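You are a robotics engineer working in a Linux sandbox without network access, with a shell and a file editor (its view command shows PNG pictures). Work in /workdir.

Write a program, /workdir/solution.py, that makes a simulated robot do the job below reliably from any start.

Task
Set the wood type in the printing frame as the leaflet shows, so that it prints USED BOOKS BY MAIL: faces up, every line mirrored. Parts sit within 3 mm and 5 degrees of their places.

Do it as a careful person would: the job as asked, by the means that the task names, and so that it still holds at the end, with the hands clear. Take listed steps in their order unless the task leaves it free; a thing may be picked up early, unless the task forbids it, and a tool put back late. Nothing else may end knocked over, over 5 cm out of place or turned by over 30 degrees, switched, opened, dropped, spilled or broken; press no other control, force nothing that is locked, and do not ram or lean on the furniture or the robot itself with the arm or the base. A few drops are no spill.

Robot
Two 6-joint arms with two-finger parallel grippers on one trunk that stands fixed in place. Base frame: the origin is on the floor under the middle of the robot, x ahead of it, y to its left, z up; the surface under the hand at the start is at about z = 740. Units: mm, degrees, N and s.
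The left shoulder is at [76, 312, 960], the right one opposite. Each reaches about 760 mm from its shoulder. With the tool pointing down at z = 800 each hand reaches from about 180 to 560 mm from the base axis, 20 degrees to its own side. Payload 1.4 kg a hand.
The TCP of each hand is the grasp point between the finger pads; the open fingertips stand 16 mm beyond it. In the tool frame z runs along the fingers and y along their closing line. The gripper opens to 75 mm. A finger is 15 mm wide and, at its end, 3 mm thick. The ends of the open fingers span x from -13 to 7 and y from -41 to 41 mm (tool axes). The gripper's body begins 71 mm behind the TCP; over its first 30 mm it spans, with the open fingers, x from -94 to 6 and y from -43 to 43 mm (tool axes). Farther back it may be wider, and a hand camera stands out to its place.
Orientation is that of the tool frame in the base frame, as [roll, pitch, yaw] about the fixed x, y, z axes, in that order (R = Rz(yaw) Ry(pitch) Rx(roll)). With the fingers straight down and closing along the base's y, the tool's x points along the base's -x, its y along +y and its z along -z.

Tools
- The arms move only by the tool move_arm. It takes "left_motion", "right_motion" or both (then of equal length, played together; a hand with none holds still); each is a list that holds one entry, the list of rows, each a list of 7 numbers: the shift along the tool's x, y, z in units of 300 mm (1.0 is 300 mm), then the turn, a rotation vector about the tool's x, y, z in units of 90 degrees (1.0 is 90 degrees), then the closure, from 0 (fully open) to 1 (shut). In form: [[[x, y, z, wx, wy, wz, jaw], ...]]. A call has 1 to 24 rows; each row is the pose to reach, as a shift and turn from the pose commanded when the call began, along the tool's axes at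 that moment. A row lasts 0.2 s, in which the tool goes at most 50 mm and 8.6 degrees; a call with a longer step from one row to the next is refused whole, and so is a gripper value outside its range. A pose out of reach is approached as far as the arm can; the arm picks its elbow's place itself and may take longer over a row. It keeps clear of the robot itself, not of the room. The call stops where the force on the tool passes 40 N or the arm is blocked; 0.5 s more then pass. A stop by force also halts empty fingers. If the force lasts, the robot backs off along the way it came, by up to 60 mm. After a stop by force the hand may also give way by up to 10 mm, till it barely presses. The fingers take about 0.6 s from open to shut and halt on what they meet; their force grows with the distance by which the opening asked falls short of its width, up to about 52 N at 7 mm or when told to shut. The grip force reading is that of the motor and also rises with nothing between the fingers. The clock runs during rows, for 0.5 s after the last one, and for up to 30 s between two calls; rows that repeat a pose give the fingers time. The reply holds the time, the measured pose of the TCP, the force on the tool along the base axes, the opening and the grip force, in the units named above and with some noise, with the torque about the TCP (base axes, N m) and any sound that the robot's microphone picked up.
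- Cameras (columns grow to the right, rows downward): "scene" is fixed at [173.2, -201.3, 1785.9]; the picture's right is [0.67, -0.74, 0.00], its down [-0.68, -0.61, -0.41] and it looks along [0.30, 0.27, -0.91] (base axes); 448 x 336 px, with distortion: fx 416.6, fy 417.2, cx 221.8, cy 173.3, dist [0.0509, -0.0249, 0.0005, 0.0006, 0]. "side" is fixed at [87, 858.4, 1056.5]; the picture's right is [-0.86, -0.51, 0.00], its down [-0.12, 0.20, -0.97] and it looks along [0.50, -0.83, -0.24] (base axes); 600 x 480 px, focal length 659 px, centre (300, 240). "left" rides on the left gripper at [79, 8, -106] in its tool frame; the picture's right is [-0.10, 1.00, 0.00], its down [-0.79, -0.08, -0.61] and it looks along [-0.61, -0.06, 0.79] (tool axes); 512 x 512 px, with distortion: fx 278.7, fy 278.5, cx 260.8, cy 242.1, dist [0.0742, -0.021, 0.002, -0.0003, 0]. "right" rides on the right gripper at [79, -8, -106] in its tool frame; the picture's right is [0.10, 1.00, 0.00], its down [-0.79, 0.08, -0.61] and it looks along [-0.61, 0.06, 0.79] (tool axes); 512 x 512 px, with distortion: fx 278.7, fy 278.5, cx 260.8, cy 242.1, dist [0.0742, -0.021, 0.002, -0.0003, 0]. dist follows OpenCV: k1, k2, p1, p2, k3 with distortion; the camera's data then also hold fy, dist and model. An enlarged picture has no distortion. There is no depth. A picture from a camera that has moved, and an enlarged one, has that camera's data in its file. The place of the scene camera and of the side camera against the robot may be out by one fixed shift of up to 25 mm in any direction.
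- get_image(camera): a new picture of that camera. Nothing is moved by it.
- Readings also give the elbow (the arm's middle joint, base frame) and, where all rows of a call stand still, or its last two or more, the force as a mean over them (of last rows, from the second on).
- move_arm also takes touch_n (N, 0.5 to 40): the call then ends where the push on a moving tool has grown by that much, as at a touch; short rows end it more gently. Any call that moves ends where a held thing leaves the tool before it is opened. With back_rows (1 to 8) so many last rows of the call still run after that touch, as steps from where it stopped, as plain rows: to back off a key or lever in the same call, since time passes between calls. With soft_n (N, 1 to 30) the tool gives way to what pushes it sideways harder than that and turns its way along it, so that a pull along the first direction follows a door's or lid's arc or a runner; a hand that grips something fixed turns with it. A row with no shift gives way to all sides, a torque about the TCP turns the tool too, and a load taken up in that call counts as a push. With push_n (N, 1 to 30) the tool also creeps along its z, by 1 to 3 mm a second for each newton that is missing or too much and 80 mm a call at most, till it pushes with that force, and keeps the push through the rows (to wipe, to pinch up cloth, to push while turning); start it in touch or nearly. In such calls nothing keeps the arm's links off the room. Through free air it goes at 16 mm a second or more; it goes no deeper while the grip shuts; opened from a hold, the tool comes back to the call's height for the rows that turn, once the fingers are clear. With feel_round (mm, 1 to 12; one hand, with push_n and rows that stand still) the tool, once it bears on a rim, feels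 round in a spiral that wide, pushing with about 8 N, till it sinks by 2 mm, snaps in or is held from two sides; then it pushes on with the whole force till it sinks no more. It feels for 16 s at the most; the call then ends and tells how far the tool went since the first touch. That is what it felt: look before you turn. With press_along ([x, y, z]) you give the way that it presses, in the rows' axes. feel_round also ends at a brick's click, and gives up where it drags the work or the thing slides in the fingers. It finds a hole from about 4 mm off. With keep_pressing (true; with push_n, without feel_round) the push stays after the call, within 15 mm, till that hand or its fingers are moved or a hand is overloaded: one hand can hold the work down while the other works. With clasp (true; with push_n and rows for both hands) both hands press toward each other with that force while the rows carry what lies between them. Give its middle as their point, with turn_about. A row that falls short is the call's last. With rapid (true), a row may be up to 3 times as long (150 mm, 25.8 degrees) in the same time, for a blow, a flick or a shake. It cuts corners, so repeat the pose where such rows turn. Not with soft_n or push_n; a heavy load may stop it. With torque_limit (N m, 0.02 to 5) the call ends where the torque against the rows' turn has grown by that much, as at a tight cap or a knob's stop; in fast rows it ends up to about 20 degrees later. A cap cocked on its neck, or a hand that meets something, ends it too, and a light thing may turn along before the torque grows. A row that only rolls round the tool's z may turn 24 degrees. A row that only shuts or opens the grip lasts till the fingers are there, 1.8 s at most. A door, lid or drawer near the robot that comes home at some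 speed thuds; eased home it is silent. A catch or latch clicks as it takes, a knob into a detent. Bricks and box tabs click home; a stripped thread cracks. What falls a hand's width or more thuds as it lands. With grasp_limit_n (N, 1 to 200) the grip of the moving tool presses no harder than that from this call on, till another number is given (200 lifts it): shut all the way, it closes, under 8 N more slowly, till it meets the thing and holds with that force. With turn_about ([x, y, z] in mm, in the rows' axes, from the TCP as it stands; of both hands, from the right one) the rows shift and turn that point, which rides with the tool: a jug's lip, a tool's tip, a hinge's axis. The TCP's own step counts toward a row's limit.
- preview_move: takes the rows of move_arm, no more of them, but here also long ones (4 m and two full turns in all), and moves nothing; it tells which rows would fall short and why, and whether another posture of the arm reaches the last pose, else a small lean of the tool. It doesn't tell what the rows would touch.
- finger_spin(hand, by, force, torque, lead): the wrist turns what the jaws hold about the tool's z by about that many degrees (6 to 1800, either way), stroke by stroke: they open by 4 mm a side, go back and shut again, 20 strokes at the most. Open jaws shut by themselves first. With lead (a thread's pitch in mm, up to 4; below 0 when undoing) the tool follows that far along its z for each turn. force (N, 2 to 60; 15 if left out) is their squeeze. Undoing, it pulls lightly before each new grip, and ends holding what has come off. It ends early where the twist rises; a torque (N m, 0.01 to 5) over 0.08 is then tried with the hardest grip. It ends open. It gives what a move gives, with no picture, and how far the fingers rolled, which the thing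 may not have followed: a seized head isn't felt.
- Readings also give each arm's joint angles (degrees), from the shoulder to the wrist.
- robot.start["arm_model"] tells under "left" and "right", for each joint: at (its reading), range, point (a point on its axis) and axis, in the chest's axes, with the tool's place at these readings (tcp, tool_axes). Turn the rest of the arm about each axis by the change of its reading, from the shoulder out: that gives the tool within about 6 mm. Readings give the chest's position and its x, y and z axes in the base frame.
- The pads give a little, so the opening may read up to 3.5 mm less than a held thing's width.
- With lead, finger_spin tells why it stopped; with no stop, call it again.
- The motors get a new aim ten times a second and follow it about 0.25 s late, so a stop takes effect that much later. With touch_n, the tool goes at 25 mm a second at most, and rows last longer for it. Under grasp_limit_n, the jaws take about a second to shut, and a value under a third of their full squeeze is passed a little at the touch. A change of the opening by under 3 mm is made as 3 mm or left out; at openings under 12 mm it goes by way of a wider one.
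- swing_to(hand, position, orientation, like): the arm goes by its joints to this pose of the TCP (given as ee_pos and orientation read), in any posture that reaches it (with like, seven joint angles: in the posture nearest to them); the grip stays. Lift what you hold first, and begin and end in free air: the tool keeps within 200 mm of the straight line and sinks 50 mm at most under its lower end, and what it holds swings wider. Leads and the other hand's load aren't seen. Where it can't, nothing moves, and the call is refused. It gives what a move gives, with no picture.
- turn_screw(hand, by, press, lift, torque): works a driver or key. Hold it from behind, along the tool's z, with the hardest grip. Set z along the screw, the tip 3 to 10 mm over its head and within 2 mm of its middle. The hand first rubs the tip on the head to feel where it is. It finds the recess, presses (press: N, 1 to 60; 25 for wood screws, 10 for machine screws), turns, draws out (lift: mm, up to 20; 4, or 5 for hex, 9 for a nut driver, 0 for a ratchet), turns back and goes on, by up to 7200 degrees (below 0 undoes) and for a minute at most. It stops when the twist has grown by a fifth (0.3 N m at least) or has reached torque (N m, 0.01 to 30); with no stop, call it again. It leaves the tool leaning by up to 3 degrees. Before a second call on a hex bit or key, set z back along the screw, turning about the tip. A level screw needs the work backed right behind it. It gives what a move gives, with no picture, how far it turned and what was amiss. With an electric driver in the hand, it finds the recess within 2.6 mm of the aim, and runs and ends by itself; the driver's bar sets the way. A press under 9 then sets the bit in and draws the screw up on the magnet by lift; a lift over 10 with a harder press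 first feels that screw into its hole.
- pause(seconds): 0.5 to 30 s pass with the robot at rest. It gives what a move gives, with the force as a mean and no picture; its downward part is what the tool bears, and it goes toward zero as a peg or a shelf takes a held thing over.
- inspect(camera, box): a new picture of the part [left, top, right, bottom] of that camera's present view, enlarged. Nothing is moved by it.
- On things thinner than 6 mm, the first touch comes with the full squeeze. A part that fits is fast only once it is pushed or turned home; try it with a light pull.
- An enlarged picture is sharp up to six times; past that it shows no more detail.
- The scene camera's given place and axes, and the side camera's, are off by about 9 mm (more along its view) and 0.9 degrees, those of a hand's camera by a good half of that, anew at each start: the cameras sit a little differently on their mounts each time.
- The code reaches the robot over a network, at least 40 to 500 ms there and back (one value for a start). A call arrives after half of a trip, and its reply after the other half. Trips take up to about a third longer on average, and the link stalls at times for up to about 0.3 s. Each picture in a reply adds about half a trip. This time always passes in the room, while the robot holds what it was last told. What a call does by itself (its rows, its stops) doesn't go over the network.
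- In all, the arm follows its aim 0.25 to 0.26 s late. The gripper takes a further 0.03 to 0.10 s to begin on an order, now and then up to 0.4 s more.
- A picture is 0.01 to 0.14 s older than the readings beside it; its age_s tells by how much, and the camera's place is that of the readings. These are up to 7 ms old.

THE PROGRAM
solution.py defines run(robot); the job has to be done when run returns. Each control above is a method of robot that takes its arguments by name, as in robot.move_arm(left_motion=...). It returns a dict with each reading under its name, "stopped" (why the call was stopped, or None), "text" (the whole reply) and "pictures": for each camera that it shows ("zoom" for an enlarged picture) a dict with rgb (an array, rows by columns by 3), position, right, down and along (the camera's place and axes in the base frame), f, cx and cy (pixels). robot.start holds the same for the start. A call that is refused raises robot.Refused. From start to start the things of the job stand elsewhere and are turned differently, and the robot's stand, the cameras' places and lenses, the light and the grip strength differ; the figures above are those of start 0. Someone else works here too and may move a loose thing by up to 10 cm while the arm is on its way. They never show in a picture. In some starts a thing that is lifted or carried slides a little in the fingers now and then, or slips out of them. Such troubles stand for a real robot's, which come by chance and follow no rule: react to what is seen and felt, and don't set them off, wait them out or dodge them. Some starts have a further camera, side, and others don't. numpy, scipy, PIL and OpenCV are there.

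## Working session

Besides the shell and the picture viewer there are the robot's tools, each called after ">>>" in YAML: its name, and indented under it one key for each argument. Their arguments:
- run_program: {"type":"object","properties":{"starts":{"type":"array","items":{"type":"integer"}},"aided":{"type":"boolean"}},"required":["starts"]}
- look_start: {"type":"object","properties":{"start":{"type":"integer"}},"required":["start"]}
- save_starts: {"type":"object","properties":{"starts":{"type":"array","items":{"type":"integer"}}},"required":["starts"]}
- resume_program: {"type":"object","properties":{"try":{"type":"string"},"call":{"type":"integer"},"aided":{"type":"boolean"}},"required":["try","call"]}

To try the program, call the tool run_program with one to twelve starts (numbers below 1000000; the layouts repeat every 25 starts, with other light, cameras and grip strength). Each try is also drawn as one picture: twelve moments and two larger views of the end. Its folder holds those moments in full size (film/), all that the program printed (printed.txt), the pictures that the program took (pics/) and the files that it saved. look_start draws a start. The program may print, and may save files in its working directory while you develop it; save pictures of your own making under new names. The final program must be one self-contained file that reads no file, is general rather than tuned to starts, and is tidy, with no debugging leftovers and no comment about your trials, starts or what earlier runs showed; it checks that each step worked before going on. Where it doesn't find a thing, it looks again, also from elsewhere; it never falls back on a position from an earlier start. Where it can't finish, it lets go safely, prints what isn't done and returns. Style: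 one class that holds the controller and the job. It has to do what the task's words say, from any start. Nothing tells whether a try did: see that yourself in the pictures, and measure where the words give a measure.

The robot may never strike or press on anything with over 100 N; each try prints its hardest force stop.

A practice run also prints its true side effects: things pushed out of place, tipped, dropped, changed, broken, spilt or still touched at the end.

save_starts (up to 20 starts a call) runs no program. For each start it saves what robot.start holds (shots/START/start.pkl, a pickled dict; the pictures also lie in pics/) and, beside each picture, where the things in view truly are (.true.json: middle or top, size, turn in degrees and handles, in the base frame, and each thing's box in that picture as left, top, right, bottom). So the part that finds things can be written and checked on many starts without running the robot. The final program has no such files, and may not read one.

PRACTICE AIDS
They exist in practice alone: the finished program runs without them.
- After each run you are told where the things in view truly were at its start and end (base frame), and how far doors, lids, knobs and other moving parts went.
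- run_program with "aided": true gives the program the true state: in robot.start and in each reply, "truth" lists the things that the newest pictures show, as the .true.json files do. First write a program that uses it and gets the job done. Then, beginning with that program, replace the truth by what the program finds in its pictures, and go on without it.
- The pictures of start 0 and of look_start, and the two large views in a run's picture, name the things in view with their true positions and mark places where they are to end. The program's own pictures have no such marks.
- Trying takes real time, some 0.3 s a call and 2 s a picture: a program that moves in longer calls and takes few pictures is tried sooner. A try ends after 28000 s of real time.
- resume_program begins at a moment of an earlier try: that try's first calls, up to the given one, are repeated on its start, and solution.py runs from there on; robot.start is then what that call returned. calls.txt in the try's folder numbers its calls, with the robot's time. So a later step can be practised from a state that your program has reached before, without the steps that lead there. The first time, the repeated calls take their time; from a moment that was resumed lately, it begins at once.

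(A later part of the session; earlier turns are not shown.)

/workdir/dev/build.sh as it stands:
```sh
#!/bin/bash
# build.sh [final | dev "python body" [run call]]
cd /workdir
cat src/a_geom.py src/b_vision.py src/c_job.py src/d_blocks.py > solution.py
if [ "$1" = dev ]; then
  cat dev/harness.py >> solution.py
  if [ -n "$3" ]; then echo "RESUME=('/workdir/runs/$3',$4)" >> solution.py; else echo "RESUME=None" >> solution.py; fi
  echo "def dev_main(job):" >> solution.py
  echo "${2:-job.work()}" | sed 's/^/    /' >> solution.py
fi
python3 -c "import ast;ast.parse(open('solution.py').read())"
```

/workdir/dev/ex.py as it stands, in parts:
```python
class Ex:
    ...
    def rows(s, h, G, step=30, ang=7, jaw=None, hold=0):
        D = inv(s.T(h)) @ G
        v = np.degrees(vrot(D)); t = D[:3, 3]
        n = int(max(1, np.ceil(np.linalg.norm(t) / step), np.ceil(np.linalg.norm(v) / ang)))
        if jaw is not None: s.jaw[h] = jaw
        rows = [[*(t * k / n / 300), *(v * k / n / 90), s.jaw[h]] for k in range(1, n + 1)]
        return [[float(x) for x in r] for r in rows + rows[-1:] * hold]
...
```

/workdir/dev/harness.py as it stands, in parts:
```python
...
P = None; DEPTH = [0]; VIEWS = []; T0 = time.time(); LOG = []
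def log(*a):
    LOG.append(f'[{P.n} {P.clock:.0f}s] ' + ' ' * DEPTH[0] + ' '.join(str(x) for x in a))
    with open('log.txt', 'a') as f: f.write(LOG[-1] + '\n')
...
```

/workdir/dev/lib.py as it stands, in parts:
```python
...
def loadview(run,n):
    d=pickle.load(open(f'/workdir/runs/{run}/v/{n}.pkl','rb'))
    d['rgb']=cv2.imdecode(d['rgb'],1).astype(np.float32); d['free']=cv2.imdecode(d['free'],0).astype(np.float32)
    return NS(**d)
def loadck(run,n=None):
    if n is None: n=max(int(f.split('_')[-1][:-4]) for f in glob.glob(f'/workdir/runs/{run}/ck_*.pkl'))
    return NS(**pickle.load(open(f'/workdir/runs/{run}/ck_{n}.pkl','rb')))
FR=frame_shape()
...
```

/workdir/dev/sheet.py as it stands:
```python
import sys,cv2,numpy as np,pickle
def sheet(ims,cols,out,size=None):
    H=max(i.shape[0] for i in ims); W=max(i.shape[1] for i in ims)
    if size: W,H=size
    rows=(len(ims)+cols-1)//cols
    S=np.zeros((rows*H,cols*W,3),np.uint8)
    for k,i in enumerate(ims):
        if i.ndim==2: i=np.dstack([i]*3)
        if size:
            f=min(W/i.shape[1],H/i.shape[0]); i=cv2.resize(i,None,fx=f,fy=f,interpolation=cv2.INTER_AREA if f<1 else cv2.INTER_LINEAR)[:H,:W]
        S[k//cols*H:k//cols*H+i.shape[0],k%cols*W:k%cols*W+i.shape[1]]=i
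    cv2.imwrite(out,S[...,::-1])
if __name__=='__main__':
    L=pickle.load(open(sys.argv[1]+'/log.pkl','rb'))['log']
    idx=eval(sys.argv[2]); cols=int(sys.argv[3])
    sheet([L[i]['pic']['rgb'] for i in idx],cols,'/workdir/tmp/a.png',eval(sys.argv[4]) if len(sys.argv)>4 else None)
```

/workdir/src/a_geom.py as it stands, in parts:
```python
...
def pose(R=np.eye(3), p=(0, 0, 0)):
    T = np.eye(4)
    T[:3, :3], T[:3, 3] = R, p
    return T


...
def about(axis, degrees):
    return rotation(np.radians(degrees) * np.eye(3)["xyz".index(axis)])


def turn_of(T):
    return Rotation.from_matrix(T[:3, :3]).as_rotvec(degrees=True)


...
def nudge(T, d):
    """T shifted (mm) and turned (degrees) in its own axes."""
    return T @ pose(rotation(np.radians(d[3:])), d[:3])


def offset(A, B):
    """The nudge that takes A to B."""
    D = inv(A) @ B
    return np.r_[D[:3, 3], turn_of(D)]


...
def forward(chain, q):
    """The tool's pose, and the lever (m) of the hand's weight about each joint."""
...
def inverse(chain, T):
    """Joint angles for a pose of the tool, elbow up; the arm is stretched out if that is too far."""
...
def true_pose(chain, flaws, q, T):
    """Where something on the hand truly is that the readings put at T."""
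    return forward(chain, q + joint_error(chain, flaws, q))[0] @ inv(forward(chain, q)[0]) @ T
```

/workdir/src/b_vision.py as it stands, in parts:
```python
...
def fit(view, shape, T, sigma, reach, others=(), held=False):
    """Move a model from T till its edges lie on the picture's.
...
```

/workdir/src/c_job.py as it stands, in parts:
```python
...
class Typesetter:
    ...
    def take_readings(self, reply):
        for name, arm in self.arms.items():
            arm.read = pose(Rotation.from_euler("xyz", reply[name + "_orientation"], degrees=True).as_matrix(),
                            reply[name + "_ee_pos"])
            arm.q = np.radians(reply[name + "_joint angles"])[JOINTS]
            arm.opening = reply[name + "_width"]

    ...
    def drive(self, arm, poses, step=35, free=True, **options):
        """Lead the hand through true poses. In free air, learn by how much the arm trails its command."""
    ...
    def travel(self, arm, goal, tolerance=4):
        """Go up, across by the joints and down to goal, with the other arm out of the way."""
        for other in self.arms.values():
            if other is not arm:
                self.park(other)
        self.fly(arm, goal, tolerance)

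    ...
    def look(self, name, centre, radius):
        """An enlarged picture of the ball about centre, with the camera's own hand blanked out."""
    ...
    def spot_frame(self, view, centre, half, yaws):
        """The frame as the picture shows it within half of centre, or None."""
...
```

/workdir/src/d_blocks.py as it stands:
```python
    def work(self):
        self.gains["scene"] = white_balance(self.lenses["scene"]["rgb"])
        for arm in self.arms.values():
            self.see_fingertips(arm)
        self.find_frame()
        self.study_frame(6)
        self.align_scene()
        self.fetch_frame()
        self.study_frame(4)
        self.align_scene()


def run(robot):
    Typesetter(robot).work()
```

```bash
cd /workdir && cat > dev/t7.py <<'EOF'
exec(open('/workdir/dev/lib.py').read())
np.set_printoptions(precision=1,suppress=True,linewidth=200)
J=loadck(sys.argv[1]); F=J.frame_places[0]
for h in ('right','left'):
  arm=J.arms[h]; print(h,arm.mount); rows=[]
  for s in J.sightings:
    if s.name!=h: continue
    tcp=F@inv(s.frame)@inv(nudge(arm.eye,arm.mount)); rd=s.read@inv(arm.eye)
    q=inverse(arm.chain,rd); qt=inverse(arm.chain,tcp)
    rows.append((s.q[0],np.degrees(s.q).round(0),'dq',np.degrees(qt-q),'mv',np.sign(s.q-s.q0).astype(int),'world',tcp[:3,3]-rd[:3,3],turn_of(tcp@inv(rd))))
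  for r in sorted(rows,key=lambda r:r[0]): print(*r[1:])
EOF
python3 dev/t7.py 011_start1
```

```text
right [ 2.1 -0.9 14.2  0.   0.1 -0.2]
[14. 49. 60. 53. 52. 76.] dq [ 0.5 -4.3  7.1 -6.1  1.5  3.1] mv [-1 -1  1 -1 -1  1] world [-3.7  1.4  2.9] [-0.2 -1.5 -2.3]
[29. 26. 91. 33. 79. 88.] dq [ 1.5 -2.9  2.8 -2.8  2.5  3.7] mv [-1 -1  1  1 -1  1] world [-3.1  5.2 10.7] [ 1.  -2.  -2.9]
[30. 38. 66. 51. 82. 50.] dq [ 1.3 -3.2  4.3 -4.   2.1  3.7] mv [-1 -1  1 -1 -1 -1] world [-3.   6.4  7.6] [ 1.  -2.3 -2.9]
[ 32.  44.  60.  49.  68. -45.] dq [-0.5 -4.4  6.8 -5.4  1.1  2. ] mv [-1  1 -1  1 -1  1] world [ 0.3 -8.3  6.6] [ 1.1 -1.9 -2.7]
[ 34.  38.  87.  21.  67. -66.] dq [ 1.4 -3.1  4.6 -5.1  2.2  3.6] mv [-1 -1  1 -1 -1 -1] world [-7.4  4.7  8.3] [ 1.4 -1.7 -2.6]
[35. 41. 82. 20. 82. 34.] dq [ 1.5 -3.1  4.4 -4.4  2.7  3.7] mv [ 1 -1  1 -1 -1  1] world [-5.5  6.7  9.5] [ 1.6 -2.1 -3.1]
[36. 45. 56. 52. 84. 42.] dq [ 1.5 -3.6  5.4 -4.8  2.2  3.7] mv [ 1 -1 -1 -1  1 -1] world [-5.1  8.9  7.5] [ 1.5 -2.3 -2.8]
[37. 63. 30. 66. 95. 75.] dq [ 1.3 -6.6 12.  -8.   2.   3.8] mv [ 1  1 -1  1  1  1] world [-4.4  6.9  6.3] [ 1.4 -2.6 -2.9]
[37. 57. 52. 45. 84.  2.] dq [ 1.3 -4.3  7.3 -6.1  2.3  3.7] mv [-1  1 -1  1 -1 -1] world [-5.9  7.3  6.5] [ 1.5 -2.4 -3. ]
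[ 38.  62.  39.  51.  75. -44.] dq [ 1.3 -6.3 11.6 -8.9  2.   3.6] mv [-1  1 -1  1 -1  1] world [-7.7  6.3  6.2] [ 1.6 -2.1 -2.7]
[39. 61. 34. 65. 99. 68.] dq [ 1.5 -5.1  9.1 -6.4  2.   3.9] mv [-1  1 -1  1 -1 -1] world [-4.8  8.7  5.9] [ 1.6 -2.7 -2.8]
[ 39.  48.  48.  61.  82. -26.] dq [ 1.3 -4.5  9.9 -6.2  1.9  3.7] mv [-1 -1  1 -1 -1 -1] world [-13.5  -0.3  -8.6] [-0.1 -0.4 -2.9]
[ 41.  57.  45.  57.  74. -65.] dq [-0.2 -6.4 11.6 -8.5  1.3  2.3] mv [-1  1 -1  1 -1  1] world [-0.6 -7.1  5.5] [ 1.6 -2.3 -2.7]
[ 42.  46.  71.  33. 104.  78.] dq [ 1.5 -2.7  3.9 -3.7  2.2  3.9] mv [ 1  1  1 -1  1  1] world [-4.8  8.  10.3] [ 2.4 -2.6 -2.8]
[ 45.  48.  43.  75.  85. -96.] dq [ 1.2 -4.6  7.8 -6.5  1.1  3.7] mv [-1 -1 -1  1 -1 -1] world [-5.7  5.4  5.8] [ 2.2 -2.3 -2.6]
[ 48.  30.  90.  30. 108.  87.] dq [ 2.5 -1.7  2.2 -2.6  3.1  4.6] mv [-1 -1  1 -1  1 -1] world [-7.5 11.7  9.2] [ 2.6 -2.8 -2.8]
[ 48.  22.  98.  28.  95. -73.] dq [ 1.9 -2.3  2.3 -2.9  2.2  4.1] mv [ 1 -1  1 -1  1 -1] world [-8.7  6.  10.4] [ 2.8 -1.9 -2.7]
[ 49.  52.  61.  30. 102.  -5.] dq [ 0.3 -4.5 11.7 -7.3  1.9  2.6] mv [ 1 -1  1 -1  1  1] world [-13.  -16.  -14.5] [ 0.4 -0.4 -2.9]
[ 49.  69.  20.  68.  96. -12.] dq [  0.5 -14.4  25.6 -16.9   1.8   2.8] mv [ 1  1 -1  1  1 -1] world [ 0.3  3.8 17.3] [ 4.2 -4.2 -2.8]
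[ 49.  29.  87.  36.  98. -96.] dq [ 1.8 -2.2  2.5 -3.1  1.8  4. ] mv [ 1 -1  1 -1  1  1] world [-8.7  6.   9.9] [ 2.9 -1.9 -2.6]
[ 50.  53.  29.  84. 105. 108.] dq [ 1.8 -2.4  3.4 -3.1  1.6  4.3] mv [ 1  1 -1  1  1  1] world [-5.  12.   9.1] [ 2.3 -2.4 -2.6]
[ 50.  23.  96.  28.  98. -48.] dq [ 1.7 -2.4  2.6 -3.3  2.   3.8] mv [ 1 -1  1 -1 -1  1] world [-8.3  6.1  9.1] [ 3.2 -1.8 -2.6]
[ 52.  48.  74.  27.  97. -80.] dq [-0.5 -4.8  8.3 -6.9  0.9  1.8] mv [ 1  1  1 -1  1 -1] world [ -1.1 -13.4   8.5] [ 2.9 -2.1 -2.6]
[ 53.  49.  72.  36.  94. -81.] dq [ 0.3 -3.9  6.5 -5.6  1.2  2.7] mv [ 1  1 -1 -1  1 -1] world [-3.6 -4.7  7.8] [ 2.7 -1.9 -2.6]
[ 60.  25.  89.  38. 116.  15.] dq [ 2.5 -1.4  1.2 -1.8  2.6  4.8] mv [ 1 -1  1  1  1 -1] world [-11.  12.   8.] [ 3.6 -2.3 -2.6]
[ 66.  43.  83.  30. 123. -54.] dq [ 1.  -2.5  6.  -7.2  2.3  3. ] mv [ 1  1 -1  1  1 -1] world [-6.4 -1.7 -0. ] [ 4.5 -3.1 -2.2]
left [ 1.4  5.6 -1.7 -0.2  0.2 -0.4]
[-1. 30. 80. 56. 63. 16.] dq [-0.3 -0.4  0.5 -0.3  0.   1.4] mv [-1  1 -1  1 -1 -1] world [-0.3  1.3  1.4] [-0.3  0.4  1.5]
[  0.  33. 101.  22.  54.  37.] dq [-0.3 -0.5  0.4 -0.1  0.1  1.5] mv [ 1  1  1 -1 -1  1] world [-0.1  1.5  1.9] [-0.4  0.7  1.4]
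[  7.  29. 108.  21.  80.  89.] dq [ 1.7  0.7 -1.4 -0.1  0.7  3.1] mv [-1  1  1 -1 -1 -1] world [  6.  -12.6   2.1] [-0.5 -0.2  1.3]
[  8.  27. 103.  24.  80.  68.] dq [-0.1 -0.5  0.5 -0.3  0.1  1.5] mv [-1 -1  1 -1 -1 -1] world [0.2 0.9 1.7] [-0.5  0.1  1.5]
[  9.  27. 101.  32.  84.  94.] dq [ 1.4  1.1 -1.7  0.1  0.5  3. ] mv [ 1 -1 -1  1  1  1] world [  6.8 -10.5   1.5] [-0.6 -0.1  1.6]
[  10.   11.  135.    6.   57. -107.] dq [-0.4 -0.3  0.   0.3  0.   1.2] mv [ 1  1  1 -1 -1 -1] world [-0.2  3.   0.9] [-0.4  0.7  1.3]
[14. 28. 93. 36. 86. 36.] dq [-0.2 -0.6  0.7 -0.4  0.1  1.4] mv [-1 -1  1 -1 -1  1] world [-0.3  1.1  1.2] [-0.5 -0.   1.6]
[15. 31. 94. 26. 76. -6.] dq [-0.2 -0.5  0.7 -0.4  0.   1.4] mv [-1 -1 -1 -1 -1  1] world [-1.5  1.   0.7] [-0.6  0.3  1.4]
[18. 59. 35. 74. 82. 21.] dq [ 0.  -1.2  2.2 -1.3  0.2  1.5] mv [-1  1 -1  1 -1  1] world [-0.8 -0.8  0.4] [-0.2 -0.   1.5]
[19. 33. 86. 40. 83. -5.] dq [-0.1 -0.5  0.6 -0.3  0.2  1.4] mv [-1 -1  1 -1 -1  1] world [-1.2  1.   0.7] [-0.3  0.1  1.5]
[20. 33. 60. 72. 90. 68.] dq [-0.3 -0.7  0.8 -0.4 -0.1  1.3] mv [-1  1 -1  1 -1  1] world [0.6 1.6 1.8] [-0.5 -0.2  1.5]
[ 22.   8. 114.  25.  84. -26.] dq [-0.5 -0.6  0.4 -0.1 -0.3  1.3] mv [ 1 -1  1 -1  1 -1] world [-1.   2.6  1.3] [-0.9  0.2  1.4]
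[24. 52. 55. 55. 94. 28.] dq [ 0.1 -0.7  1.2 -0.7  0.   1.5] mv [ 1 -1  1 -1  1  1] world [-1.3 -1.   0.1] [-0.5 -0.   1.4]
[ 26.  23. 119.   3.  85. -71.] dq [-0.3 -0.5  0.7 -0.6 -0.1  1.3] mv [ 1  1 -1 -1  1  1] world [-1.2  2.6  0.6] [-0.9  0.1  1.3]
[ 32.  56.  43.  71.  90. -53.] dq [-0.  -0.6  1.3 -0.9  0.   1.4] mv [-1 -1 -1 -1 -1  1] world [-1.5  0.3 -0.7] [-0.3 -0.   1.4]
[ 36.  30.  81.  52. 113.  50.] dq [ 0.2 -1.1  1.6 -1.1  0.1  1.4] mv [ 1 -1 -1  1  1  1] world [-2.2 -0.5  0.7] [-0.9 -0.7  1.1]
[ 40.  60.  45.  76. 110. -73.] dq [ 0.3 -1.5  3.2 -2.3  0.5  1.8] mv [-1  1 -1  1  1 -1] world [-2.9  0.4 -1. ] [-0.4 -1.2  1.4]
[ 40.  46.  59.  66. 110. -20.] dq [-0.1 -1.1  1.5 -0.8 -0.1  1.4] mv [ 1  1 -1  1  1  1] world [-1.9  1.1  1.1] [-0.8 -0.5  1.4]
[ 43.  55.  55.  67. 110. -41.] dq [-0.  -1.3  2.3 -1.7  0.1  1.4] mv [ 1  1 -1  1  1  1] world [-2.   1.4 -0.3] [-0.7 -0.8  1.3]
[ 56.  32. 103.  33. 124. -57.] dq [ 0.  -1.1  1.8 -1.5  0.1  1.2] mv [ 1 -1  1 -1  1 -1] world [-2.4  3.1 -0. ] [-1.2 -0.7  0.9]
```

```bash
cd /workdir && cat > dev/t8.py <<'EOF'
exec(open('/workdir/dev/lib.py').read())
import re
np.set_printoptions(precision=1,suppress=True,linewidth=200)
F=pose(about('z',114),[520,99,740])
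ALL={'left':[],'right':[]}
J=loadck('011_start1')
for run in ('010_start1','011_start1'):
  for line in open(f'/workdir/runs/{run}/log.txt'):
    m=re.match(r'\[(\d+) .*look (left|right) .* 175 f',line)
    if not m: continue
    v=loadview(run,m[1]); arm=J.arms[m[2]]
    ALL[m[2]].append(NS(v=v,M=inv(v.T)@v.fits[-1][3],read=v.read,q=inverse(arm.chain,v.read@inv(arm.eye)),n=run[:3]+':'+m[1],score=v.fits[-1][4]))
for h,S in ALL.items():
  arm=J.arms[h]
  def cam(x,s): return nudge(true_pose(arm.chain,x[:9],s.q,s.read),x[9:])
  for it in range(2):
    def res(x):
        return np.concatenate([x[:9]/[2,3,3,3,3,3,5,5,5],(x[9:]-arm.mount)/[1,1,1,.4,.4,.4]]+[offset(F,cam(x,s)@s.M)/[1,1,1,.25,.25,.25] for s in S if s.score>.55])
    sol=least_squares(res,np.zeros(15),loss='cauchy',f_scale=2); x=sol.x
    print(h,x)
    for s in S:
        old=offset(F,cam(x,s)@s.M); sc=s.score
        if it==0:
            s.v.T=cam(x,s); b=fit(s.v,FR,F,[20,20,15,3,3,8],3); b=fit(s.v,FR,b.T,[20,20,15,3,3,8],3)
            s.M=inv(s.v.T)@b.T; s.score=b.score; s.old=(old,sc); s.sd=np.sqrt(np.diag(inv(b.info)))
        else: print(s.n,np.degrees(s.q).round(0),'old',s.old[0],round(s.old[1],2),'new',old,round(sc,2),'sd',s.sd.round(2)*10)
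EOF
python3 dev/t8.py
```

```text
left [-0.1 -0.7  0.5 -0.6  0.1  1.5  1.1  0.4 -1.2  1.4  6.  -3.1 -0.1  0.1 -0.4]
left [-0.1 -0.8  0.6 -0.6  0.1  1.5  1.1  0.4 -2.1  1.4  6.1 -2.9 -0.1  0.1 -0.4]
010:18 [  14.   -1.  133.   17.   69. -109.] old [-0.   0.9  0.3 -0.2 -0.1 -0.1] 0.9 new [ 0.1  0.9  0.6  0.1 -0.1 -0.1] 0.83 sd [2.7 0.7 2.8 1.8 1.4 0.8]
010:20 [ 33.  53.  51.  76.  90. -92.] old [ 0.4 -0.6  0.5  0.5  0.   0. ] 0.93 new [ 0.5 -0.4  0.5  0.6  0.3  0.1] 0.88 sd [1.4 0.8 2.7 2.4 3.3 0.8]
010:22 [ 47.  33. 102.  29. 114. -77.] old [-0.6  0.3  0.7 -0.1 -0.2  0.2] 0.96 new [-0.6  0.3  0.7 -0.2 -0.2  0.2] 0.96 sd [1.2 1.  2.3 1.8 1.9 0.7]
010:26 [-0. 25. 96. 44. 66. 76.] old [ 0.2 -0.7 -0.7 -0.2  0.1  0.1] 0.99 new [ 0.2 -0.7 -1.  -0.2  0.2  0.1] 0.98 sd [1.6 0.9 2.8 2.5 1.7 0.7]
010:28 [ 25.  59.  38.  84. 105. 101.] old [ 0.4 -0.4  0.2  0.2  0.1 -0. ] 0.96 new [ 0.6 -0.4  0.2  0.2  0.1 -0.1] 0.94 sd [1.2 1.  2.3 1.8 2.2 0.9]
010:30 [ 26.  14. 128.   5. 107. 102.] old [-1.2  1.4  0.3  0.2 -0.4  0.4] 0.98 new [-1.3  1.4  0.5  0.2 -0.4  0.4] 0.98 sd [1.5 2.5 2.7 1.5 1.7 1.1]
010:51 [  15.   -0.  133.   16.   68. -111.] old [-0.4  0.9  0.4 -0.2  0.  -0.1] 0.93 new [-0.4  0.9  0.7  0.1  0.1 -0.1] 0.82 sd [2.6 0.7 2.8 1.8 1.5 0.7]
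010:53 [ 34.  52.  52.  76.  90. -94.] old [-0.3 -0.1  0.4  0.7  0.3 -0. ] 0.95 new [-0.2  0.   0.4  0.8  0.4 -0. ] 0.87 sd [1.4 0.8 2.5 2.4 3.3 0.8]
010:55 [ 48.  33. 102.  29. 113. -80.] old [ 0.  -0.2  0.3 -0.2 -0.4  0.3] 0.98 new [ 0.1 -0.2  0.3 -0.2 -0.4  0.3] 0.96 sd [1.1 1.1 2.5 1.9 2.1 0.7]
010:59 [ 1. 26. 95. 44. 66. 73.] old [ 0.2 -0.7 -0.4 -0.1  0.1  0.1] 0.98 new [ 0.1 -0.7 -0.8 -0.1  0.2  0.1] 0.97 sd [1.6 0.9 2.9 2.3 1.7 0.7]
010:61 [ 27.  58.  40.  83. 105.  99.] old [-0.2 -0.2 -0.2  0.2  0.  -0.1] 0.97 new [-0.  -0.1 -0.1  0.3  0.  -0.1] 0.93 sd [1.2 1.3 2.6 1.7 2.1 0.9]
010:63 [ 27.  14. 128.   4. 107. 100.] old [-1.2  1.6  0.6  0.3 -0.5  0.5] 0.97 new [-1.2  1.6  0.8  0.3 -0.4  0.5] 0.95 sd [1.6 2.7 2.7 1.4 1.8 1.2]
010:84 [  15.   -1.  133.   17.   68. -111.] old [-0.5  1.1  0.6 -0.   0.1 -0.1] 0.89 new [-0.2  1.   0.9  0.1 -0.  -0.1] 0.75 sd [2.9 0.7 3.1 1.8 1.5 0.8]
010:86 [ 33.  53.  50.  77.  90. -94.] old [ 0.1 -0.6  0.5  0.7  0.2  0. ] 0.94 new [ 0.2 -0.4  0.5  0.8  0.4  0.1] 0.9 sd [1.4 0.8 2.5 2.3 3.2 0.8]
010:88 [ 47.  33. 102.  29. 114. -80.] old [ 0.1 -0.4  0.8 -0.2 -0.2  0.3] 0.97 new [ 0.2 -0.4  0.7 -0.2 -0.1  0.3] 0.96 sd [1.2 1.  2.4 1.9 2.1 0.7]
010:92 [ 0. 25. 96. 43. 65. 73.] old [ 0.3 -0.9 -0.7 -0.2  0.1  0.2] 0.98 new [ 0.2 -0.9 -1.1 -0.2  0.2  0.1] 0.97 sd [1.6 1.  2.9 2.4 1.7 0.7]
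010:94 [ 26.  58.  39.  83. 105.  99.] old [ 0.7 -0.9  0.   0.2  0.   0.1] 0.97 new [ 0.9 -0.8  0.1  0.2 -0.   0.1] 0.91 sd [1.2 1.3 2.6 1.7 2.2 0.9]
010:96 [ 27.  14. 128.   4. 107. 100.] old [-1.   0.8  0.7  0.2 -0.4  0.5] 0.96 new [-1.   0.9  0.9  0.3 -0.5  0.5] 0.96 sd [1.6 2.8 2.8 1.5 1.7 1.2]
011:80 [  10.   11.  135.    5.   57. -107.] old [-0.2  1.1  0.3 -0.2  0.1 -0.1] 0.82 new [-0.2  1.1  0.3 -0.2  0.1 -0.1] 0.74 sd [3.5 0.8 2.5 1.7 1.4 0.9]
011:82 [ 26.  23. 119.   3.  85. -71.] old [ 0.1  0.7  0.1 -0.  -0.1  0.1] 0.91 new [ 0.1  0.7  0.3 -0.  -0.1  0.1] 0.87 sd [1.6 0.6 1.7 1.5 1.2 0.6]
011:84 [ 43.  55.  56.  66. 110. -41.] old [ 0.  -0.3  0.5  0.1 -0.3  0.2] 0.97 new [ 0.1 -0.4  0.4  0.1 -0.3  0.1] 0.94 sd [1.4 1.1 2.4 1.6 2.3 0.8]
011:86 [ 40.  60.  45.  75. 110. -73.] old [ 0.6 -1.2  1.2  0.5 -0.3  0.1] 0.93 new [ 0.7 -1.2  1.3  0.5 -0.3  0.1] 0.88 sd [1.3 0.6 1.9 2.1 2.6 0.6]
011:88 [ 32.  56.  44.  70.  90. -53.] old [ 0.6 -1.3  0.9 -0.1 -0.1  0.1] 0.94 new [ 0.6 -1.3  0.9 -0.1 -0.1  0.1] 0.95 sd [1.9 0.7 2.4 2.4 3.  0.9]
011:90 [ 56.  31. 103.  32. 124. -57.] old [ 0.1 -0.2  0.3  0.1 -0.3  0.4] 0.97 new [ 0.2 -0.2  0.3  0.1 -0.2  0.4] 0.95 sd [1.8 2.9 4.  1.5 2.1 1.2]
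011:92 [15. 31. 94. 26. 76. -6.] old [-0.5  0.1 -0.1 -0.   0.1  0. ] 0.99 new [-0.6 -0.  -0.1 -0.1  0.   0. ] 0.96 sd [1.8 0.9 2.  1.4 1.5 0.9]
011:94 [ 22.   7. 114.  25.  84. -26.] old [-1.1  0.8 -0.8 -0.2 -0.1 -0.1] 0.99 new [-0.6  0.8 -0.4 -0.  -0.2  0. ] 0.97 sd [2.5 1.4 2.7 1.3 1.1 0.7]
011:96 [ 40.  46.  60.  66. 110. -19.] old [-0.2 -0.8 -0.9 -0.1 -0.2  0.1] 0.97 new [-0.1 -0.8 -0.9 -0.1 -0.3  0.1] 0.96 sd [1.  1.5 2.8 1.7 1.8 0.7]
011:98 [19. 33. 86. 40. 83. -5.] old [-0.9  0.2 -0.1 -0.   0.1 -0. ] 0.98 new [-0.9  0.2 -0.1 -0.   0.1  0. ] 0.96 sd [1.5 0.8 1.9 1.4 1.3 0.6]
011:100 [18. 59. 35. 74. 82. 21.] old [-0.  -1.  -0.1  0.1  0.   0.1] 0.97 new [-0.1 -1.1 -0.2  0.1 -0.   0.1] 0.92 sd [1.4 1.2 3.  1.9 2.9 1. ]
011:102 [24. 52. 55. 55. 94. 28.] old [ 0.2 -1.6 -0.  -0.1 -0.   0.1] 0.98 new [ 0.2 -1.7 -0.  -0.1 -0.   0.1] 0.97 sd [1.5 1.2 2.  1.5 2.4 1.2]
011:104 [14. 28. 93. 36. 86. 36.] old [-1.1  0.7 -0.3 -0.   0.  -0.1] 0.99 new [-1.1  0.6 -0.3 -0.  -0.  -0.1] 0.96 sd [2.2 2.  3.4 1.7 2.  1. ]
011:106 [-1. 30. 79. 57. 63. 16.] old [-0.7  0.8 -0.6 -0.  -0.  -0.1] 0.99 new [-0.8  0.8 -0.9 -0.1 -0.  -0.2] 0.96 sd [2.7 1.  3.2 1.7 1.6 0.8]
011:108 [  0.  33. 101.  23.  54.  37.] old [-0.7  1.2 -0.4 -0.1  0.1 -0.2] 0.97 new [-0.8  1.2 -0.5 -0.1  0.1 -0.2] 0.94 sd [2.1 0.9 2.2 1.5 1.2 0.6]
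011:110 [ 36.  30.  81.  52. 113.  51.] old [ 0.  -1.4 -0.6  0.1 -0.1  0.3] 0.93 new [ 0.  -1.4 -0.6  0.1 -0.1  0.3] 0.95 sd [0.9 1.6 1.8 0.9 1.4 0.9]
011:112 [20. 33. 60. 72. 90. 68.] old [-1.5  0.  -0.9 -0.1 -0.1  0. ] 0.97 new [-1.5 -0.  -1.  -0.1 -0.1 -0. ] 0.96 sd [1.  1.5 3.4 1.9 2.8 0.9]
011:114 [  8.  27. 103.  25.  80.  68.] old [-0.5  0.4 -0.3 -0.1  0.1 -0.1] 0.98 new [-0.6  0.3 -0.3 -0.2  0.1 -0.1] 0.94 sd [1.2 1.7 3.4 2.3 1.6 0.7]
011:116 [  9.  27. 101.  32.  83.  94.] old [13.1  1.2 -0.2 -0.1 -0.1 -0.1] 0.85 new [-0.7  1.1 -0.5 -0.2  0.1 -0.2] 0.95 sd [1.5 1.1 3.  2.7 2.2 0.8]
011:118 [  7.  29. 108.  21.  80.  89.] old [14.7 -0.1 -0.4  0.1 -0.1  0.2] 0.84 new [ 0.9 -0.1 -0.5  0.1 -0.   0.1] 0.96 sd [1.4 1.1 2.6 2.2 1.6 0.7]
right [ 1.  -2.3  5.8 -4.8  1.7  3.4  2.5 -9.  -2.1  2.5  2.9  3.7 -0.1 -0.1 -0.5]
right [  1.1  -1.3   4.1  -4.2   1.7   3.6   0.9  -3.9 -12.    2.7   3.3   3.3  -0.2  -0.   -0.6]
010:34 [  34.   21.  107.   20.   70. -106.] old [-8.3  0.2 -1.3  0.2 -0.3  0.1] 0.88 new [ 3.5  1.  -1.3  0.7 -1.   0.6] 0.53 sd [5.8 3.4 5.7 2.8 2.2 1.5]
010:36 [ 49.  70.  22.  77.  91. -93.] old [-10.8   1.4  -7.2   2.1   1.2   0. ] 0.88 new [ 2.9  3.1 -6.5  2.4  1.   0. ] 0.7 sd [2.4 0.7 2.2 2.3 3.  0.8]
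010:38 [ 62.  33.  95.  25. 117. -80.] old [  2.5 -13.3  19.2  -2.2  -1.7   0.1] 0.95 new [-1.1  1.3 -1.7 -0.2 -2.2  0.7] 0.0 sd [2.4 5.3 6.4 3.1 5.4 3. ]
010:41 [ 48.  46.  52.  59. 109.  66.] old [-1.  -1.6 -0.6 -0.1  0.1 -0. ] 0.93 new [-0.2 -1.5 -0.2 -0.1  0.1 -0. ] 0.91 sd [1.8 2.4 3.1 1.3 1.9 1.2]
010:43 [23. 57. 58. 47. 68. 83.] old [ 1.8 -0.7  1.2  1.  -0.2  0.4] 0.98 new [ 2.  -1.   1.6  1.1 -0.1  0.4] 0.95 sd [1.6 1.4 3.3 2.5 2.5 0.9]
010:45 [ 48.  23. 103.  22. 109. 106.] old [-2.1  0.8  0.1 -0.2 -0.2 -0.1] 0.92 new [-1.5  0.2 -0.1 -0.3 -0.1 -0.2] 0.9 sd [1.6 3.7 4.5 1.7 1.5 0.9]
010:67 [  33.   22.  103.   26.   70. -107.] old [-8.1 -0.1 -1.6  0.3 -0.2  0.1] 0.85 new [ 4.1  0.8 -1.9  0.7 -0.8  0.4] 0.52 sd [5.8 3.4 6.  2.9 2.1 1.4]
010:69 [ 48.  70.  21.  81.  91. -94.] old [-12.9   5.  -11.9   2.8   1.7  -0. ] 0.86 new [-2.   4.   2.3 -3.9  1.2  0.1] 0.28 sd [3.4 1.5 5.3 3.9 6.4 1.7]
010:71 [ 62.  35.  90.  32. 117. -81.] old [  3.4 -14.9  20.3  -2.4  -1.7   0.1] 0.96 new [-0.5  1.3 -0.8 -0.7 -2.   0.5] 0.0 sd [2.3 4.7 5.7 3.1 4.8 2.7]
010:74 [ 47.  48.  50.  64. 109.  66.] old [-1.3 -1.8 -0.4  0.1  0.1  0. ] 0.91 new [-0.6 -1.5  0.1  0.2  0.2  0. ] 0.9 sd [1.5 2.3 2.9 1.2 1.8 1.2]
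010:76 [23. 59. 55. 52. 68. 82.] old [ 0.6 -1.5  1.3  1.2 -0.   0.3] 0.97 new [ 0.9 -1.6  1.6  1.3  0.   0.3] 0.93 sd [1.5 1.4 3.3 2.5 2.3 0.9]
010:78 [ 47.  24.  99.  28. 109. 105.] old [-1.5  0.6  0.  -0.2 -0.3  0.1] 0.96 new [-1.   0.1 -0.3 -0.2 -0.2  0. ] 0.95 sd [1.8 2.7 3.3 1.3 2.2 1.5]
010:100 [  33.   23.  102.   26.   70. -108.] old [-8.9 -0.5 -1.6  0.3 -0.2  0. ] 0.87 new [ 5.4 -0.2 -2.9  0.4 -0.2  0. ] 0.52 sd [4.1 2.7 5.1 2.6 1.6 1.2]
010:102 [ 48.  71.  20.  81.  91. -94.] old [-12.7   4.4 -11.4   2.7   1.8  -0.1] 0.85 new [-1.3  3.9  0.8 -3.6 -0.6 -0.5] 0.28 sd [4.1 1.7 5.7 3.9 6.3 1.7]
010:104 [ 62.  36.  89.  32. 117. -81.] old [ -0.  -10.5  15.4  -1.9  -1.3   0.1] 0.97 new [ 1.  -0.6  1.4  1.4 -0.5 -0.4] 0.12 sd [2.7 6.1 7.7 2.6 5.2 3.4]
010:107 [ 47.  48.  49.  65. 109.  65.] old [-1.3 -2.  -0.1  0.   0.2 -0. ] 0.92 new [-0.6 -1.7  0.3  0.1  0.2 -0. ] 0.9 sd [1.5 2.3 3.  1.3 1.8 1.1]
010:109 [23. 59. 53. 53. 68. 82.] old [ 1.6 -1.6  1.1  1.2  0.   0.4] 0.97 new [ 1.9 -1.7  1.5  1.3  0.1  0.4] 0.95 sd [1.5 1.4 3.4 2.5 2.4 0.9]
010:111 [ 47.  25.  98.  28. 109. 105.] old [-2.   0.6  0.  -0.2 -0.1 -0.1] 0.95 new [-1.4 -0.  -0.4 -0.2 -0.  -0.1] 0.95 sd [1.5 3.1 3.8 1.5 1.7 1.1]
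011:18 [ 53.  49.  71.  36.  94. -81.] old [ 4.3 -1.1  1.8 -0.1  0.1 -0. ] 0.77 new [-1.7 -0.5  1.9 -0.  -0.   0. ] 0.73 sd [5.6 2.4 4.6 3.1 5.  1.9]
011:20 [ 45.  49.  41.  76.  85. -96.] old [-7.5 -6.   1.6  0.3  0.6 -0. ] 0.96 new [-0.   2.1  1.8 -0.5  1.4 -0.3] 0.0 sd [ 7.3  7.1 17.4  7.1  8.4  3.4]
011:22 [ 49.  30.  86.  36.  98. -96.] old [-7.5 -2.3  2.1 -0.4 -0.1  0. ] 0.95 new [-0.2 -1.3  1.6 -0.1 -0.1  0.1] 0.72 sd [4.4 2.8 6.1 3.  3.2 1.3]
011:24 [ 50.  23.  95.  28.  98. -48.] old [-7.1  0.8  0.5 -0.4 -0.  -0.1] 0.97 new [ 0.9  4.   2.6  0.6 -0.2  0.1] 0.76 sd [5.2 5.  5.5 2.1 3.  2.3]
011:26 [ 66.  44.  83.  30. 123. -54.] old [ 3.3  6.5  5.7  0.8 -0.   0.2] 0.84 new [-2.   7.3  5.8  0.9  0.1  0.1] 0.81 sd [5.6 7.1 6.4 2.4 3.3 2.9]
011:28 [ 31.  44.  59.  49.  68. -45.] old [ 8.6 -1.3 -1.5  0.2 -0.   0.1] 0.73 new [-0.1 -1.7 -3.3 -0.4  1.  -0.3] 0.75 sd [3.9 2.3 3.9 2.1 2.6 1.7]
011:30 [ 52.  49.  74.  28.  97. -80.] old [14.  -0.2  1.6  0.1 -0.2 -0. ] 0.8 new [ 0.7  0.   1.5 -0.1 -0.2 -0. ] 0.82 sd [5.5 1.4 2.9 2.4 3.3 1.1]
011:32 [ 41.  58.  44.  57.  74. -65.] old [ 7.3 -3.  -0.4  0.6  0.1  0.1] 0.8 new [-0.  -2.  -0.   0.7  0.1  0.1] 0.74 sd [8.9 1.1 2.8 2.5 3.2 1.1]
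011:34 [ 48.  23.  97.  28.  95. -73.] old [-7.9 -0.7  0.5 -0.4 -0.2  0.1] 0.94 new [ 1.3  0.7  0.7  0.1 -0.4  0.2] 0.65 sd [4.6 5.1 7.1 2.7 2.6 1.6]
011:36 [ 38.  62.  37.  52.  75. -44.] old [-5.9 -3.3 -0.5  0.5 -0.  -0. ] 0.9 new [-4.9 -2.9  0.3  0.5 -0.1 -0. ] 0.69 sd [5.2 0.9 2.2 1.7 2.3 1.3]
011:38 [ 34.  38.  87.  21.  67. -66.] old [-8.4  0.6 -1.6  0.2 -0.3  0.1] 0.83 new [ 6.6  0.6 -1.7  0.2 -0.3  0.1] 0.55 sd [4.9 2.5 3.9 2.4 1.4 1.2]
011:40 [ 44.  71.  14.  75.  86. -48.] old [-41.   27.2  14.9  -1.8  -1.8  -0.6] 0.16 new [-0.   2.3  5.6  0.2  0.7  0.9] 0.09 sd [15.   8.2 14.3  5.9  8.7  5. ]
011:42 [ 49.  52.  61.  30. 102.  -5.] old [ 21.3 -17.3  24.1  -2.8  -1.8   0.2] 0.76 new [ 0.9  0.5  2.3  0.  -0.3  0.7] 0.02 sd [6.4 7.1 7.7 4.2 5.2 4.1]
011:44 [35. 52. 64. 28. 71. -2.] old [  0.1 -57.1   4.   -1.3  -3.    4. ] 0.23 new [-1.7  1.  -0.8  0.1 -0.4  0.2] 0.7 sd [1.2 1.8 1.6 1.  1.5 1.3]
011:46 [ 49.  71.  16.  71.  96. -12.] old [  3.2   8.9 -13.    2.5   1.1   0. ] 0.74 new [ 3.   2.5  4.   1.1  1.8 -0.6] 0.0 sd [4.3 5.2 6.3 2.9 4.9 3.3]
011:48 [ 39.  49.  48.  62.  82. -26.] old [  0.8 -19.3  18.3  -2.3  -0.5   0.1] 0.95 new [ 2.1 -0.1  1.3 -0.4 -0.7  0.3] 0.0 sd [2.1 5.3 7.1 3.6 3.8 2. ]
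011:50 [34. 57. 49. 44. 85. 27.] old [  0.2 -64.3   3.9  -3.5  -1.8   1.6] 0.28 new [ 0.1 -2.  -0.   0.  -0.1 -0.1] 0.93 sd [1.5 2.6 3.1 1.6 2.  1.3]
011:52 [35. 41. 82. 20. 82. 34.] old [-0.7  3.5 -1.2  0.2 -0.4  0.3] 0.98 new [ 0.5  2.6 -0.7  0.  -0.4  0.3] 0.95 sd [1.1 1.7 1.6 1.  1.5 1.1]
011:54 [ 60.  25.  89.  38. 116.  15.] old [-6.1  1.3 -1.  -0.3 -0.1  0.1] 0.98 new [ 1.6  3.  -0.8 -0.   0.1 -0.1] 0.75 sd [3.2 7.  5.1 1.4 2.4 2.6]
011:56 [37. 57. 52. 45. 84.  2.] old [-1.9 -0.1 -0.6  0.2 -0.1  0.2] 0.91 new [-0.6 -0.   0.   0.2 -0.1  0.2] 0.83 sd [1.  1.6 1.7 1.  1.5 1. ]
011:58 [28. 51. 49. 55. 66. 11.] old [ -6.7 -59.4   4.6  -3.5   2.4  -4.1] 0.14 new [-2.1  0.1 -1.   0.6  0.1  0.1] 0.87 sd [1.5 2.9 3.7 1.7 1.8 1.1]
011:60 [37. 63. 30. 66. 95. 75.] old [ 3.5 -5.5  1.2  0.2  0.1  0.1] 0.97 new [ 4.4  0.2  1.6  0.5  0.8 -0. ] 0.09 sd [4.2 3.9 5.6 5.  6.1 3.1]
011:62 [14. 49. 60. 52. 52. 76.] old [-0.5  0.3 -0.3  1.   0.2  0.3] 0.96 new [-0.4  0.6 -0.3  1.2  0.2  0.3] 0.86 sd [2.2 2.5 5.8 3.  1.9 0.8]
011:64 [36. 45. 56. 52. 84. 42.] old [-2.2 -0.4 -0.5  0.2  0.  -0.1] 0.85 new [-1.  -0.3  0.3  0.3  0.5 -0.3] 0.93 sd [1.5 2.1 2.9 1.4 2.3 1.3]
011:66 [ 42.  46.  71.  33. 105.  78.] old [ 2.5  0.8 -0.2 -0.  -0.   0.1] 0.97 new [ 3.6  0.2  0.4 -0.1 -0.   0.1] 0.94 sd [1.7 1.5 2.2 1.3 1.9 1.2]
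011:68 [39. 61. 35. 65. 99. 68.] old [ 2.5 -4.6  1.3  0.   0.1  0.1] 0.96 new [ 3.7 -0.6  1.1  0.7  1.3 -0.2] 0.11 sd [3.1 3.3 5.2 3.8 5.3 2.6]
011:70 [30. 38. 66. 50. 82. 50.] old [ 0.6 -0.3 -0.4  0.1 -0.   0.2] 0.93 new [ 1.3 -0.4 -0.5  0.2  0.   0.1] 0.91 sd [1.2 3.3 4.6 2.  2.4 1.3]
011:72 [ 50.  53.  28.  84. 105. 108.] old [-0.7 -5.3  0.2 -0.   0.4 -0.1] 0.95 new [-0.5  1.1  1.6  0.6  0.5 -0.1] 0.1 sd [3.4 4.8 8.1 4.  3.1 1.2]
011:74 [ 48.  30.  90.  30. 108.  87.] old [-1.5  1.5  1.3  0.1 -0.5  0.2] 0.93 new [-1.3 -0.5 -0.5 -0.4  0.  -0.2] 0.96 sd [1.5 2.2 2.6 1.2 1.6 1. ]
011:76 [29. 26. 91. 33. 79. 88.] old [ 1.5  0.6  0.3 -0.  -0.3  0.3] 0.97 new [ 1.8  0.1 -0.4  0.  -0.2  0.2] 0.95 sd [1.4 2.6 4.4 2.1 2.6 1.2]
```

```bash
cd /workdir && grep -E '^\[(33|35|37|40) ' runs/010_start1/log.txt | grep drive | cut -c1-200;  grep -E '^\[(41|45|47|49) ' runs/011_start1/log.txt | grep drive | cut -c1-200; cat > dev/t9.py <<'EOF'
exec(open('/workdir/dev/lib.py').read())
np.set_printoptions(precision=1,suppress=True,linewidth=200)
J=loadck('011_start1')
for s in J.sightings:
    if s.name=='right':
        arm=J.arms[s.name]; d=offset(s.tcp,s.read@inv(arm.eye))
        if abs(d).max()>.3: print(np.degrees(s.q).round(0),d)
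EOF
python3 dev/t9.py
```

```text
[33 61s]  drive right 24 <[453.5 -17.5 902.9] ty145.8 t37.2> miss [-0.5 -0.4 -1. ] [-0.1  0.  -0.4] lead [ 0.4  1.3  0.7  0.2 -0.   0.3] F [-0.3, -0.9, 0.5] w 60.1
[35 64s]  drive right 6 <[467.8  89.5 873.3] ty140.9 t12.0> miss [-1.1  0.4 -0.7] [-0.2  0.5  0.4] lead [ 1.5  0.8  1.4  0.4 -0.5 -0.1] F [2.6, 1.7, 0.4] w 60.1
[37 67s]  drive right 6 <[381.7  71.6 896.8] ty136.0 t37.2> miss [1.2 1.6 0.9] [ 0.9 -0.6  0. ] lead [ 0.4 -0.8  0.5 -0.5  0.1 -0.1] F [-1.1, -1.9, 0.9] w 60.1
[40 74s]  drive right 25 <[432.2  86.6 930.1] ty-22.5 t28.6> miss [-0.  -0.7  0.6] [-0.7 -0.1  0. ] lead [ 0.4 -0.1 -0.1  0.2  0.2 -0.2] F [-0.5, -1.1, -0.5] w 60.1
[41 63s] drive right 9 <[469.  109.8 858.8] ty50.0 t36.3> miss [4.  3.4 5.1] [ 1.4 -1.4 -0. ] lead [ 0.1 -0.7  0.5 -0.4  0.2 -0. ] F [-1.5, -2.2, 0.2] w 60.1
[45 70s] drive right 7 <[452.3 105.6 885.3] ty59.3 t23.9> miss [-0.9  0.7  2.3] [0.4 0.2 0. ] lead [ 1.6  0.5 -0.6  0.  -0.2 -0.1] F [0.5, 1.1, 0.1] w 60.1
[47 72s] drive right 5 <[458.   32.8 928.1] ty66.6 t23.0> miss [ 2.6  0.6 -0.3] [ 0.1 -0.8 -0.2] lead [-1.1 -0.1 -0.3 -0.   0.6  0.2] F [-2.6, -1.9, -0.8] w 60.1
[49 76s] drive right 11 <[523.9  49.9 869.6] ty7.5 t31.1> miss [-2.  -0.2 -0.8] [-0.1  0.7  0.4] lead [ 0.9  0.1  0.5  0.1 -0.1 -0.2] F [-1.3, -1.2, -0.8] w 60.1
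[ 53.  49.  72.  36.  94. -81.] [ 0.9 -0.6  0.3 -0.1  0.1  0. ]
[ 45.  48.  43.  75.  85. -96.] [ 0.8 -0.9  0.5 -0.2  0.  -0. ]
[ 49.  29.  87.  36.  98. -96.] [ 1.  -0.8  0.5 -0.1  0.1 -0. ]
[ 50.  23.  96.  28.  98. -48.] [ 0.7 -0.7  0.3 -0.   0.1  0. ]
[ 66.  43.  83.  30. 123. -54.] [ 0.5 -0.7  0.7 -0.1  0.1 -0. ]
[ 32.  44.  60.  49.  68. -45.] [ 0.3 -0.8  0.6 -0.1  0.1 -0. ]
[ 52.  48.  74.  27.  97. -80.] [ 0.5 -0.5  0.6 -0.1  0.1 -0. ]
[ 41.  57.  45.  57.  74. -65.] [ 0.8 -1.   0.4 -0.2  0.1 -0. ]
[ 48.  22.  98.  28.  95. -73.] [ 0.7 -1.   0.6 -0.1  0.1 -0. ]
[ 38.  62.  39.  51.  75. -44.] [ 0.5 -0.7  0.4 -0.1  0.1 -0. ]
[ 34.  38.  87.  21.  67. -66.] [ 0.8 -0.6  0.4 -0.1  0.1  0. ]
[ 49.  52.  61.  30. 102.  -5.] [ 0.6 -0.3  0.7 -0.1  0.1 -0. ]
[ 49.  69.  20.  68.  96. -12.] [ 0.2 -0.5  0.7 -0.1  0.1 -0. ]
[ 39.  48.  48.  61.  82. -26.] [ 0.9 -0.3  0.4 -0.2  0.2  0. ]
[35. 41. 82. 20. 82. 34.] [ 0.6 -0.2  0.8 -0.1  0.1 -0. ]
[ 60.  25.  89.  38. 116.  15.] [ 0.3 -0.4  0.3 -0.1  0.1 -0. ]
[37. 57. 52. 45. 84.  2.] [ 0.1 -0.5  0.7 -0.   0.  -0. ]
[37. 63. 30. 66. 95. 75.] [ 0.5  0.2  0.2 -0.1  0.1 -0.1]
[36. 45. 56. 52. 84. 42.] [ 0.6 -0.1  0.7 -0.   0.1  0. ]
[ 42.  46.  71.  33. 104.  78.] [ 0.5  0.1  0.4 -0.1 -0.  -0.1]
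[39. 61. 34. 65. 99. 68.] [ 0.9 -0.9  1.4  0.2  0.1 -0.1]
[30. 38. 66. 51. 82. 50.] [ 0.4  0.1  0.4 -0.1  0.1 -0. ]
[ 50.  53.  29.  84. 105. 108.] [ 0.7  1.  -0.1 -0.2  0.  -0. ]
[ 48.  30.  90.  30. 108.  87.] [ 0.8  0.7 -0.  -0.1 -0.  -0. ]
[29. 26. 91. 33. 79. 88.] [ 0.6  0.2  0.2 -0.1  0.1  0. ]
```

```bash
cd /workdir && cat > tmp/body.py <<'EOF'
self=job
arm=self.arms['right']
F0=self.frame.T=pose(about('z',114),[520,99,740])
Q=[[34,21,107,20,70,-106],[49,66,28,77,91,-93],[62,33,95,25,117,-80]]
Ts=[forward(arm.chain,np.radians(q))[0] for q in Q]
def see(tag):
    view=self.look('right',F0[:3,3],175); f=self.spot_frame(view,F0[:3,3],70,[110,114,118])
    p=P.r
    print(tag,P.clock,(view.read@inv(arm.eye))[:3,3],offset(F0,f.T) if f else None,round(f.score,2) if f else 0,P.last['right_wrist_force'])
self.travel(arm,Ts[0],20); see('a')
for k in (1,2):
    self.travel(arm,Ts[k],20); see(f'fast{k}'); see('again'); self.take_readings(self.robot.pause(seconds=2)); see('paused')
for k in (1,2):
    self.drive(arm,[Ts[k]],10); see(f'slow{k}')
EOF
dev/build.sh dev "$(cat tmp/body.py)" 010_start1 15
```

```text
(no output)
```

>>> resume_program:
  try: "runs/010_start1"
  call: 15

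```text
start 1: the program ran to its end; ended at 46 s after 17 calls; force stops 0; side effects: none; picture: runs/012_start1/film.png
truly, at the start (base frame, mm): printing frame middle [520.0, 99.0, 749.0], turned 114.0 degrees; star block middle [635.0, 370.0, 756.0], turned -89.0 degrees; letter u block middle [536.0, 348.0, 756.0], turned 88.0 degrees; letter s block middle [475.0, 298.0, 756.0], turned -90.0 degrees; letter e block middle [555.0, 442.0, 756.0], turned -88.0 degrees; letter d block middle [475.0, -210.0, 756.0], turned -88.0 degrees; star block middle [635.0, -138.0, 756.0], turned -89.0 degrees; large letter b block middle [475.0, 442.0, 756.0], turned -87.0 degrees; large letter o block middle [555.0, -138.0, 756.0], turned -94.0 degrees; large letter o block middle [555.0, 298.0, 756.0], turned -95.0 degrees; large letter k block middle [475.0, -282.0, 756.0], turned -86.0 degrees; large letter s block middle [635.0, 442.0, 756.0], turned -89.0 degrees; letter b block middle [475.0, 370.0, 756.0], turned -87.0 degrees; letter y block middle [475.0, -138.0, 756.0], turned -92.0 degrees; blank block middle [555.0, -210.0, 754.0], turned -89.0 degrees; letter m block middle [635.0, 298.0, 756.0], turned -93.0 degrees
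truly, at the end (base frame, mm): printing frame middle [520.0, 99.0, 749.0], turned 114.0 degrees; star block middle [635.0, 370.0, 756.0], turned -89.0 degrees; letter u block middle [536.0, 348.0, 756.0], turned 88.0 degrees; letter s block middle [475.0, 298.0, 756.0], turned -90.0 degrees; letter e block middle [555.0, 442.0, 756.0], turned -88.0 degrees; letter d block middle [475.0, -210.0, 756.0], turned -88.0 degrees; star block middle [635.0, -138.0, 756.0], turned -89.0 degrees; large letter b block middle [475.0, 442.0, 756.0], turned -87.0 degrees; large letter o block middle [555.0, -138.0, 756.0], turned -94.0 degrees; large letter o block middle [555.0, 298.0, 756.0], turned -95.0 degrees; large letter k block middle [475.0, -282.0, 756.0], turned -86.0 degrees; large letter s block middle [635.0, 442.0, 756.0], turned -89.0 degrees; letter b block middle [475.0, 370.0, 756.0], turned -87.0 degrees; letter y block middle [475.0, -138.0, 756.0], turned -92.0 degrees; blank block middle [555.0, -210.0, 754.0], turned -89.0 degrees; letter m block middle [635.0, 298.0, 756.0], turned -93.0 degrees
a 25.0 [453.4 -14.4 900.6] [ -1.6   5.8 -15.6   2.3   0.7   2.7] 0.84 [-1.3, -0.7, -0.4]
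fast1 28.0 [455.6  83.2 871.8] [-9.6  2.3 -7.7  3.3  0.9  2.5] 0.98 [0.7, 2.0, 0.2]
again 28.0 [455.5  83.1 871.6] [-9.5  2.  -7.4  3.2  0.8  2.5] 0.98 [0.7, 2.0, 0.2]
paused 32.0 [455.5  83.1 871.7] [-9.4  2.  -7.4  3.2  0.8  2.5] 0.98 [1.5, 0.9, 0.4]
fast2 35.0 [388.1  69.  892.7] [-14.1  -0.5 -14.9   3.3   2.7   2.2] 0.96 [0.4, -0.4, -0.2]
again 35.0 [388.2  69.  892.8] [-14.2  -0.5 -14.9   3.3   2.7   2.2] 0.95 [0.4, -0.4, -0.2]
paused 39.0 [388.3  69.2 893.2] [-14.1  -0.4 -15.    3.3   2.7   2.2] 0.97 [0.1, -0.3, -0.3]
slow1 42.4 [456.8  83.7 877.5] [-13.7  13.6 -18.5   4.8   1.9   2.6] 0.95 [-1.7, -1.6, 0.8]
slow2 45.6 [388.4  72.7 894.7] [-14.2  -0.5 -14.7   3.2   2.7   2.3] 0.96 [0.9, 1.9, 0.1]
real 21 s; calls 32 ; mishaps 0
```

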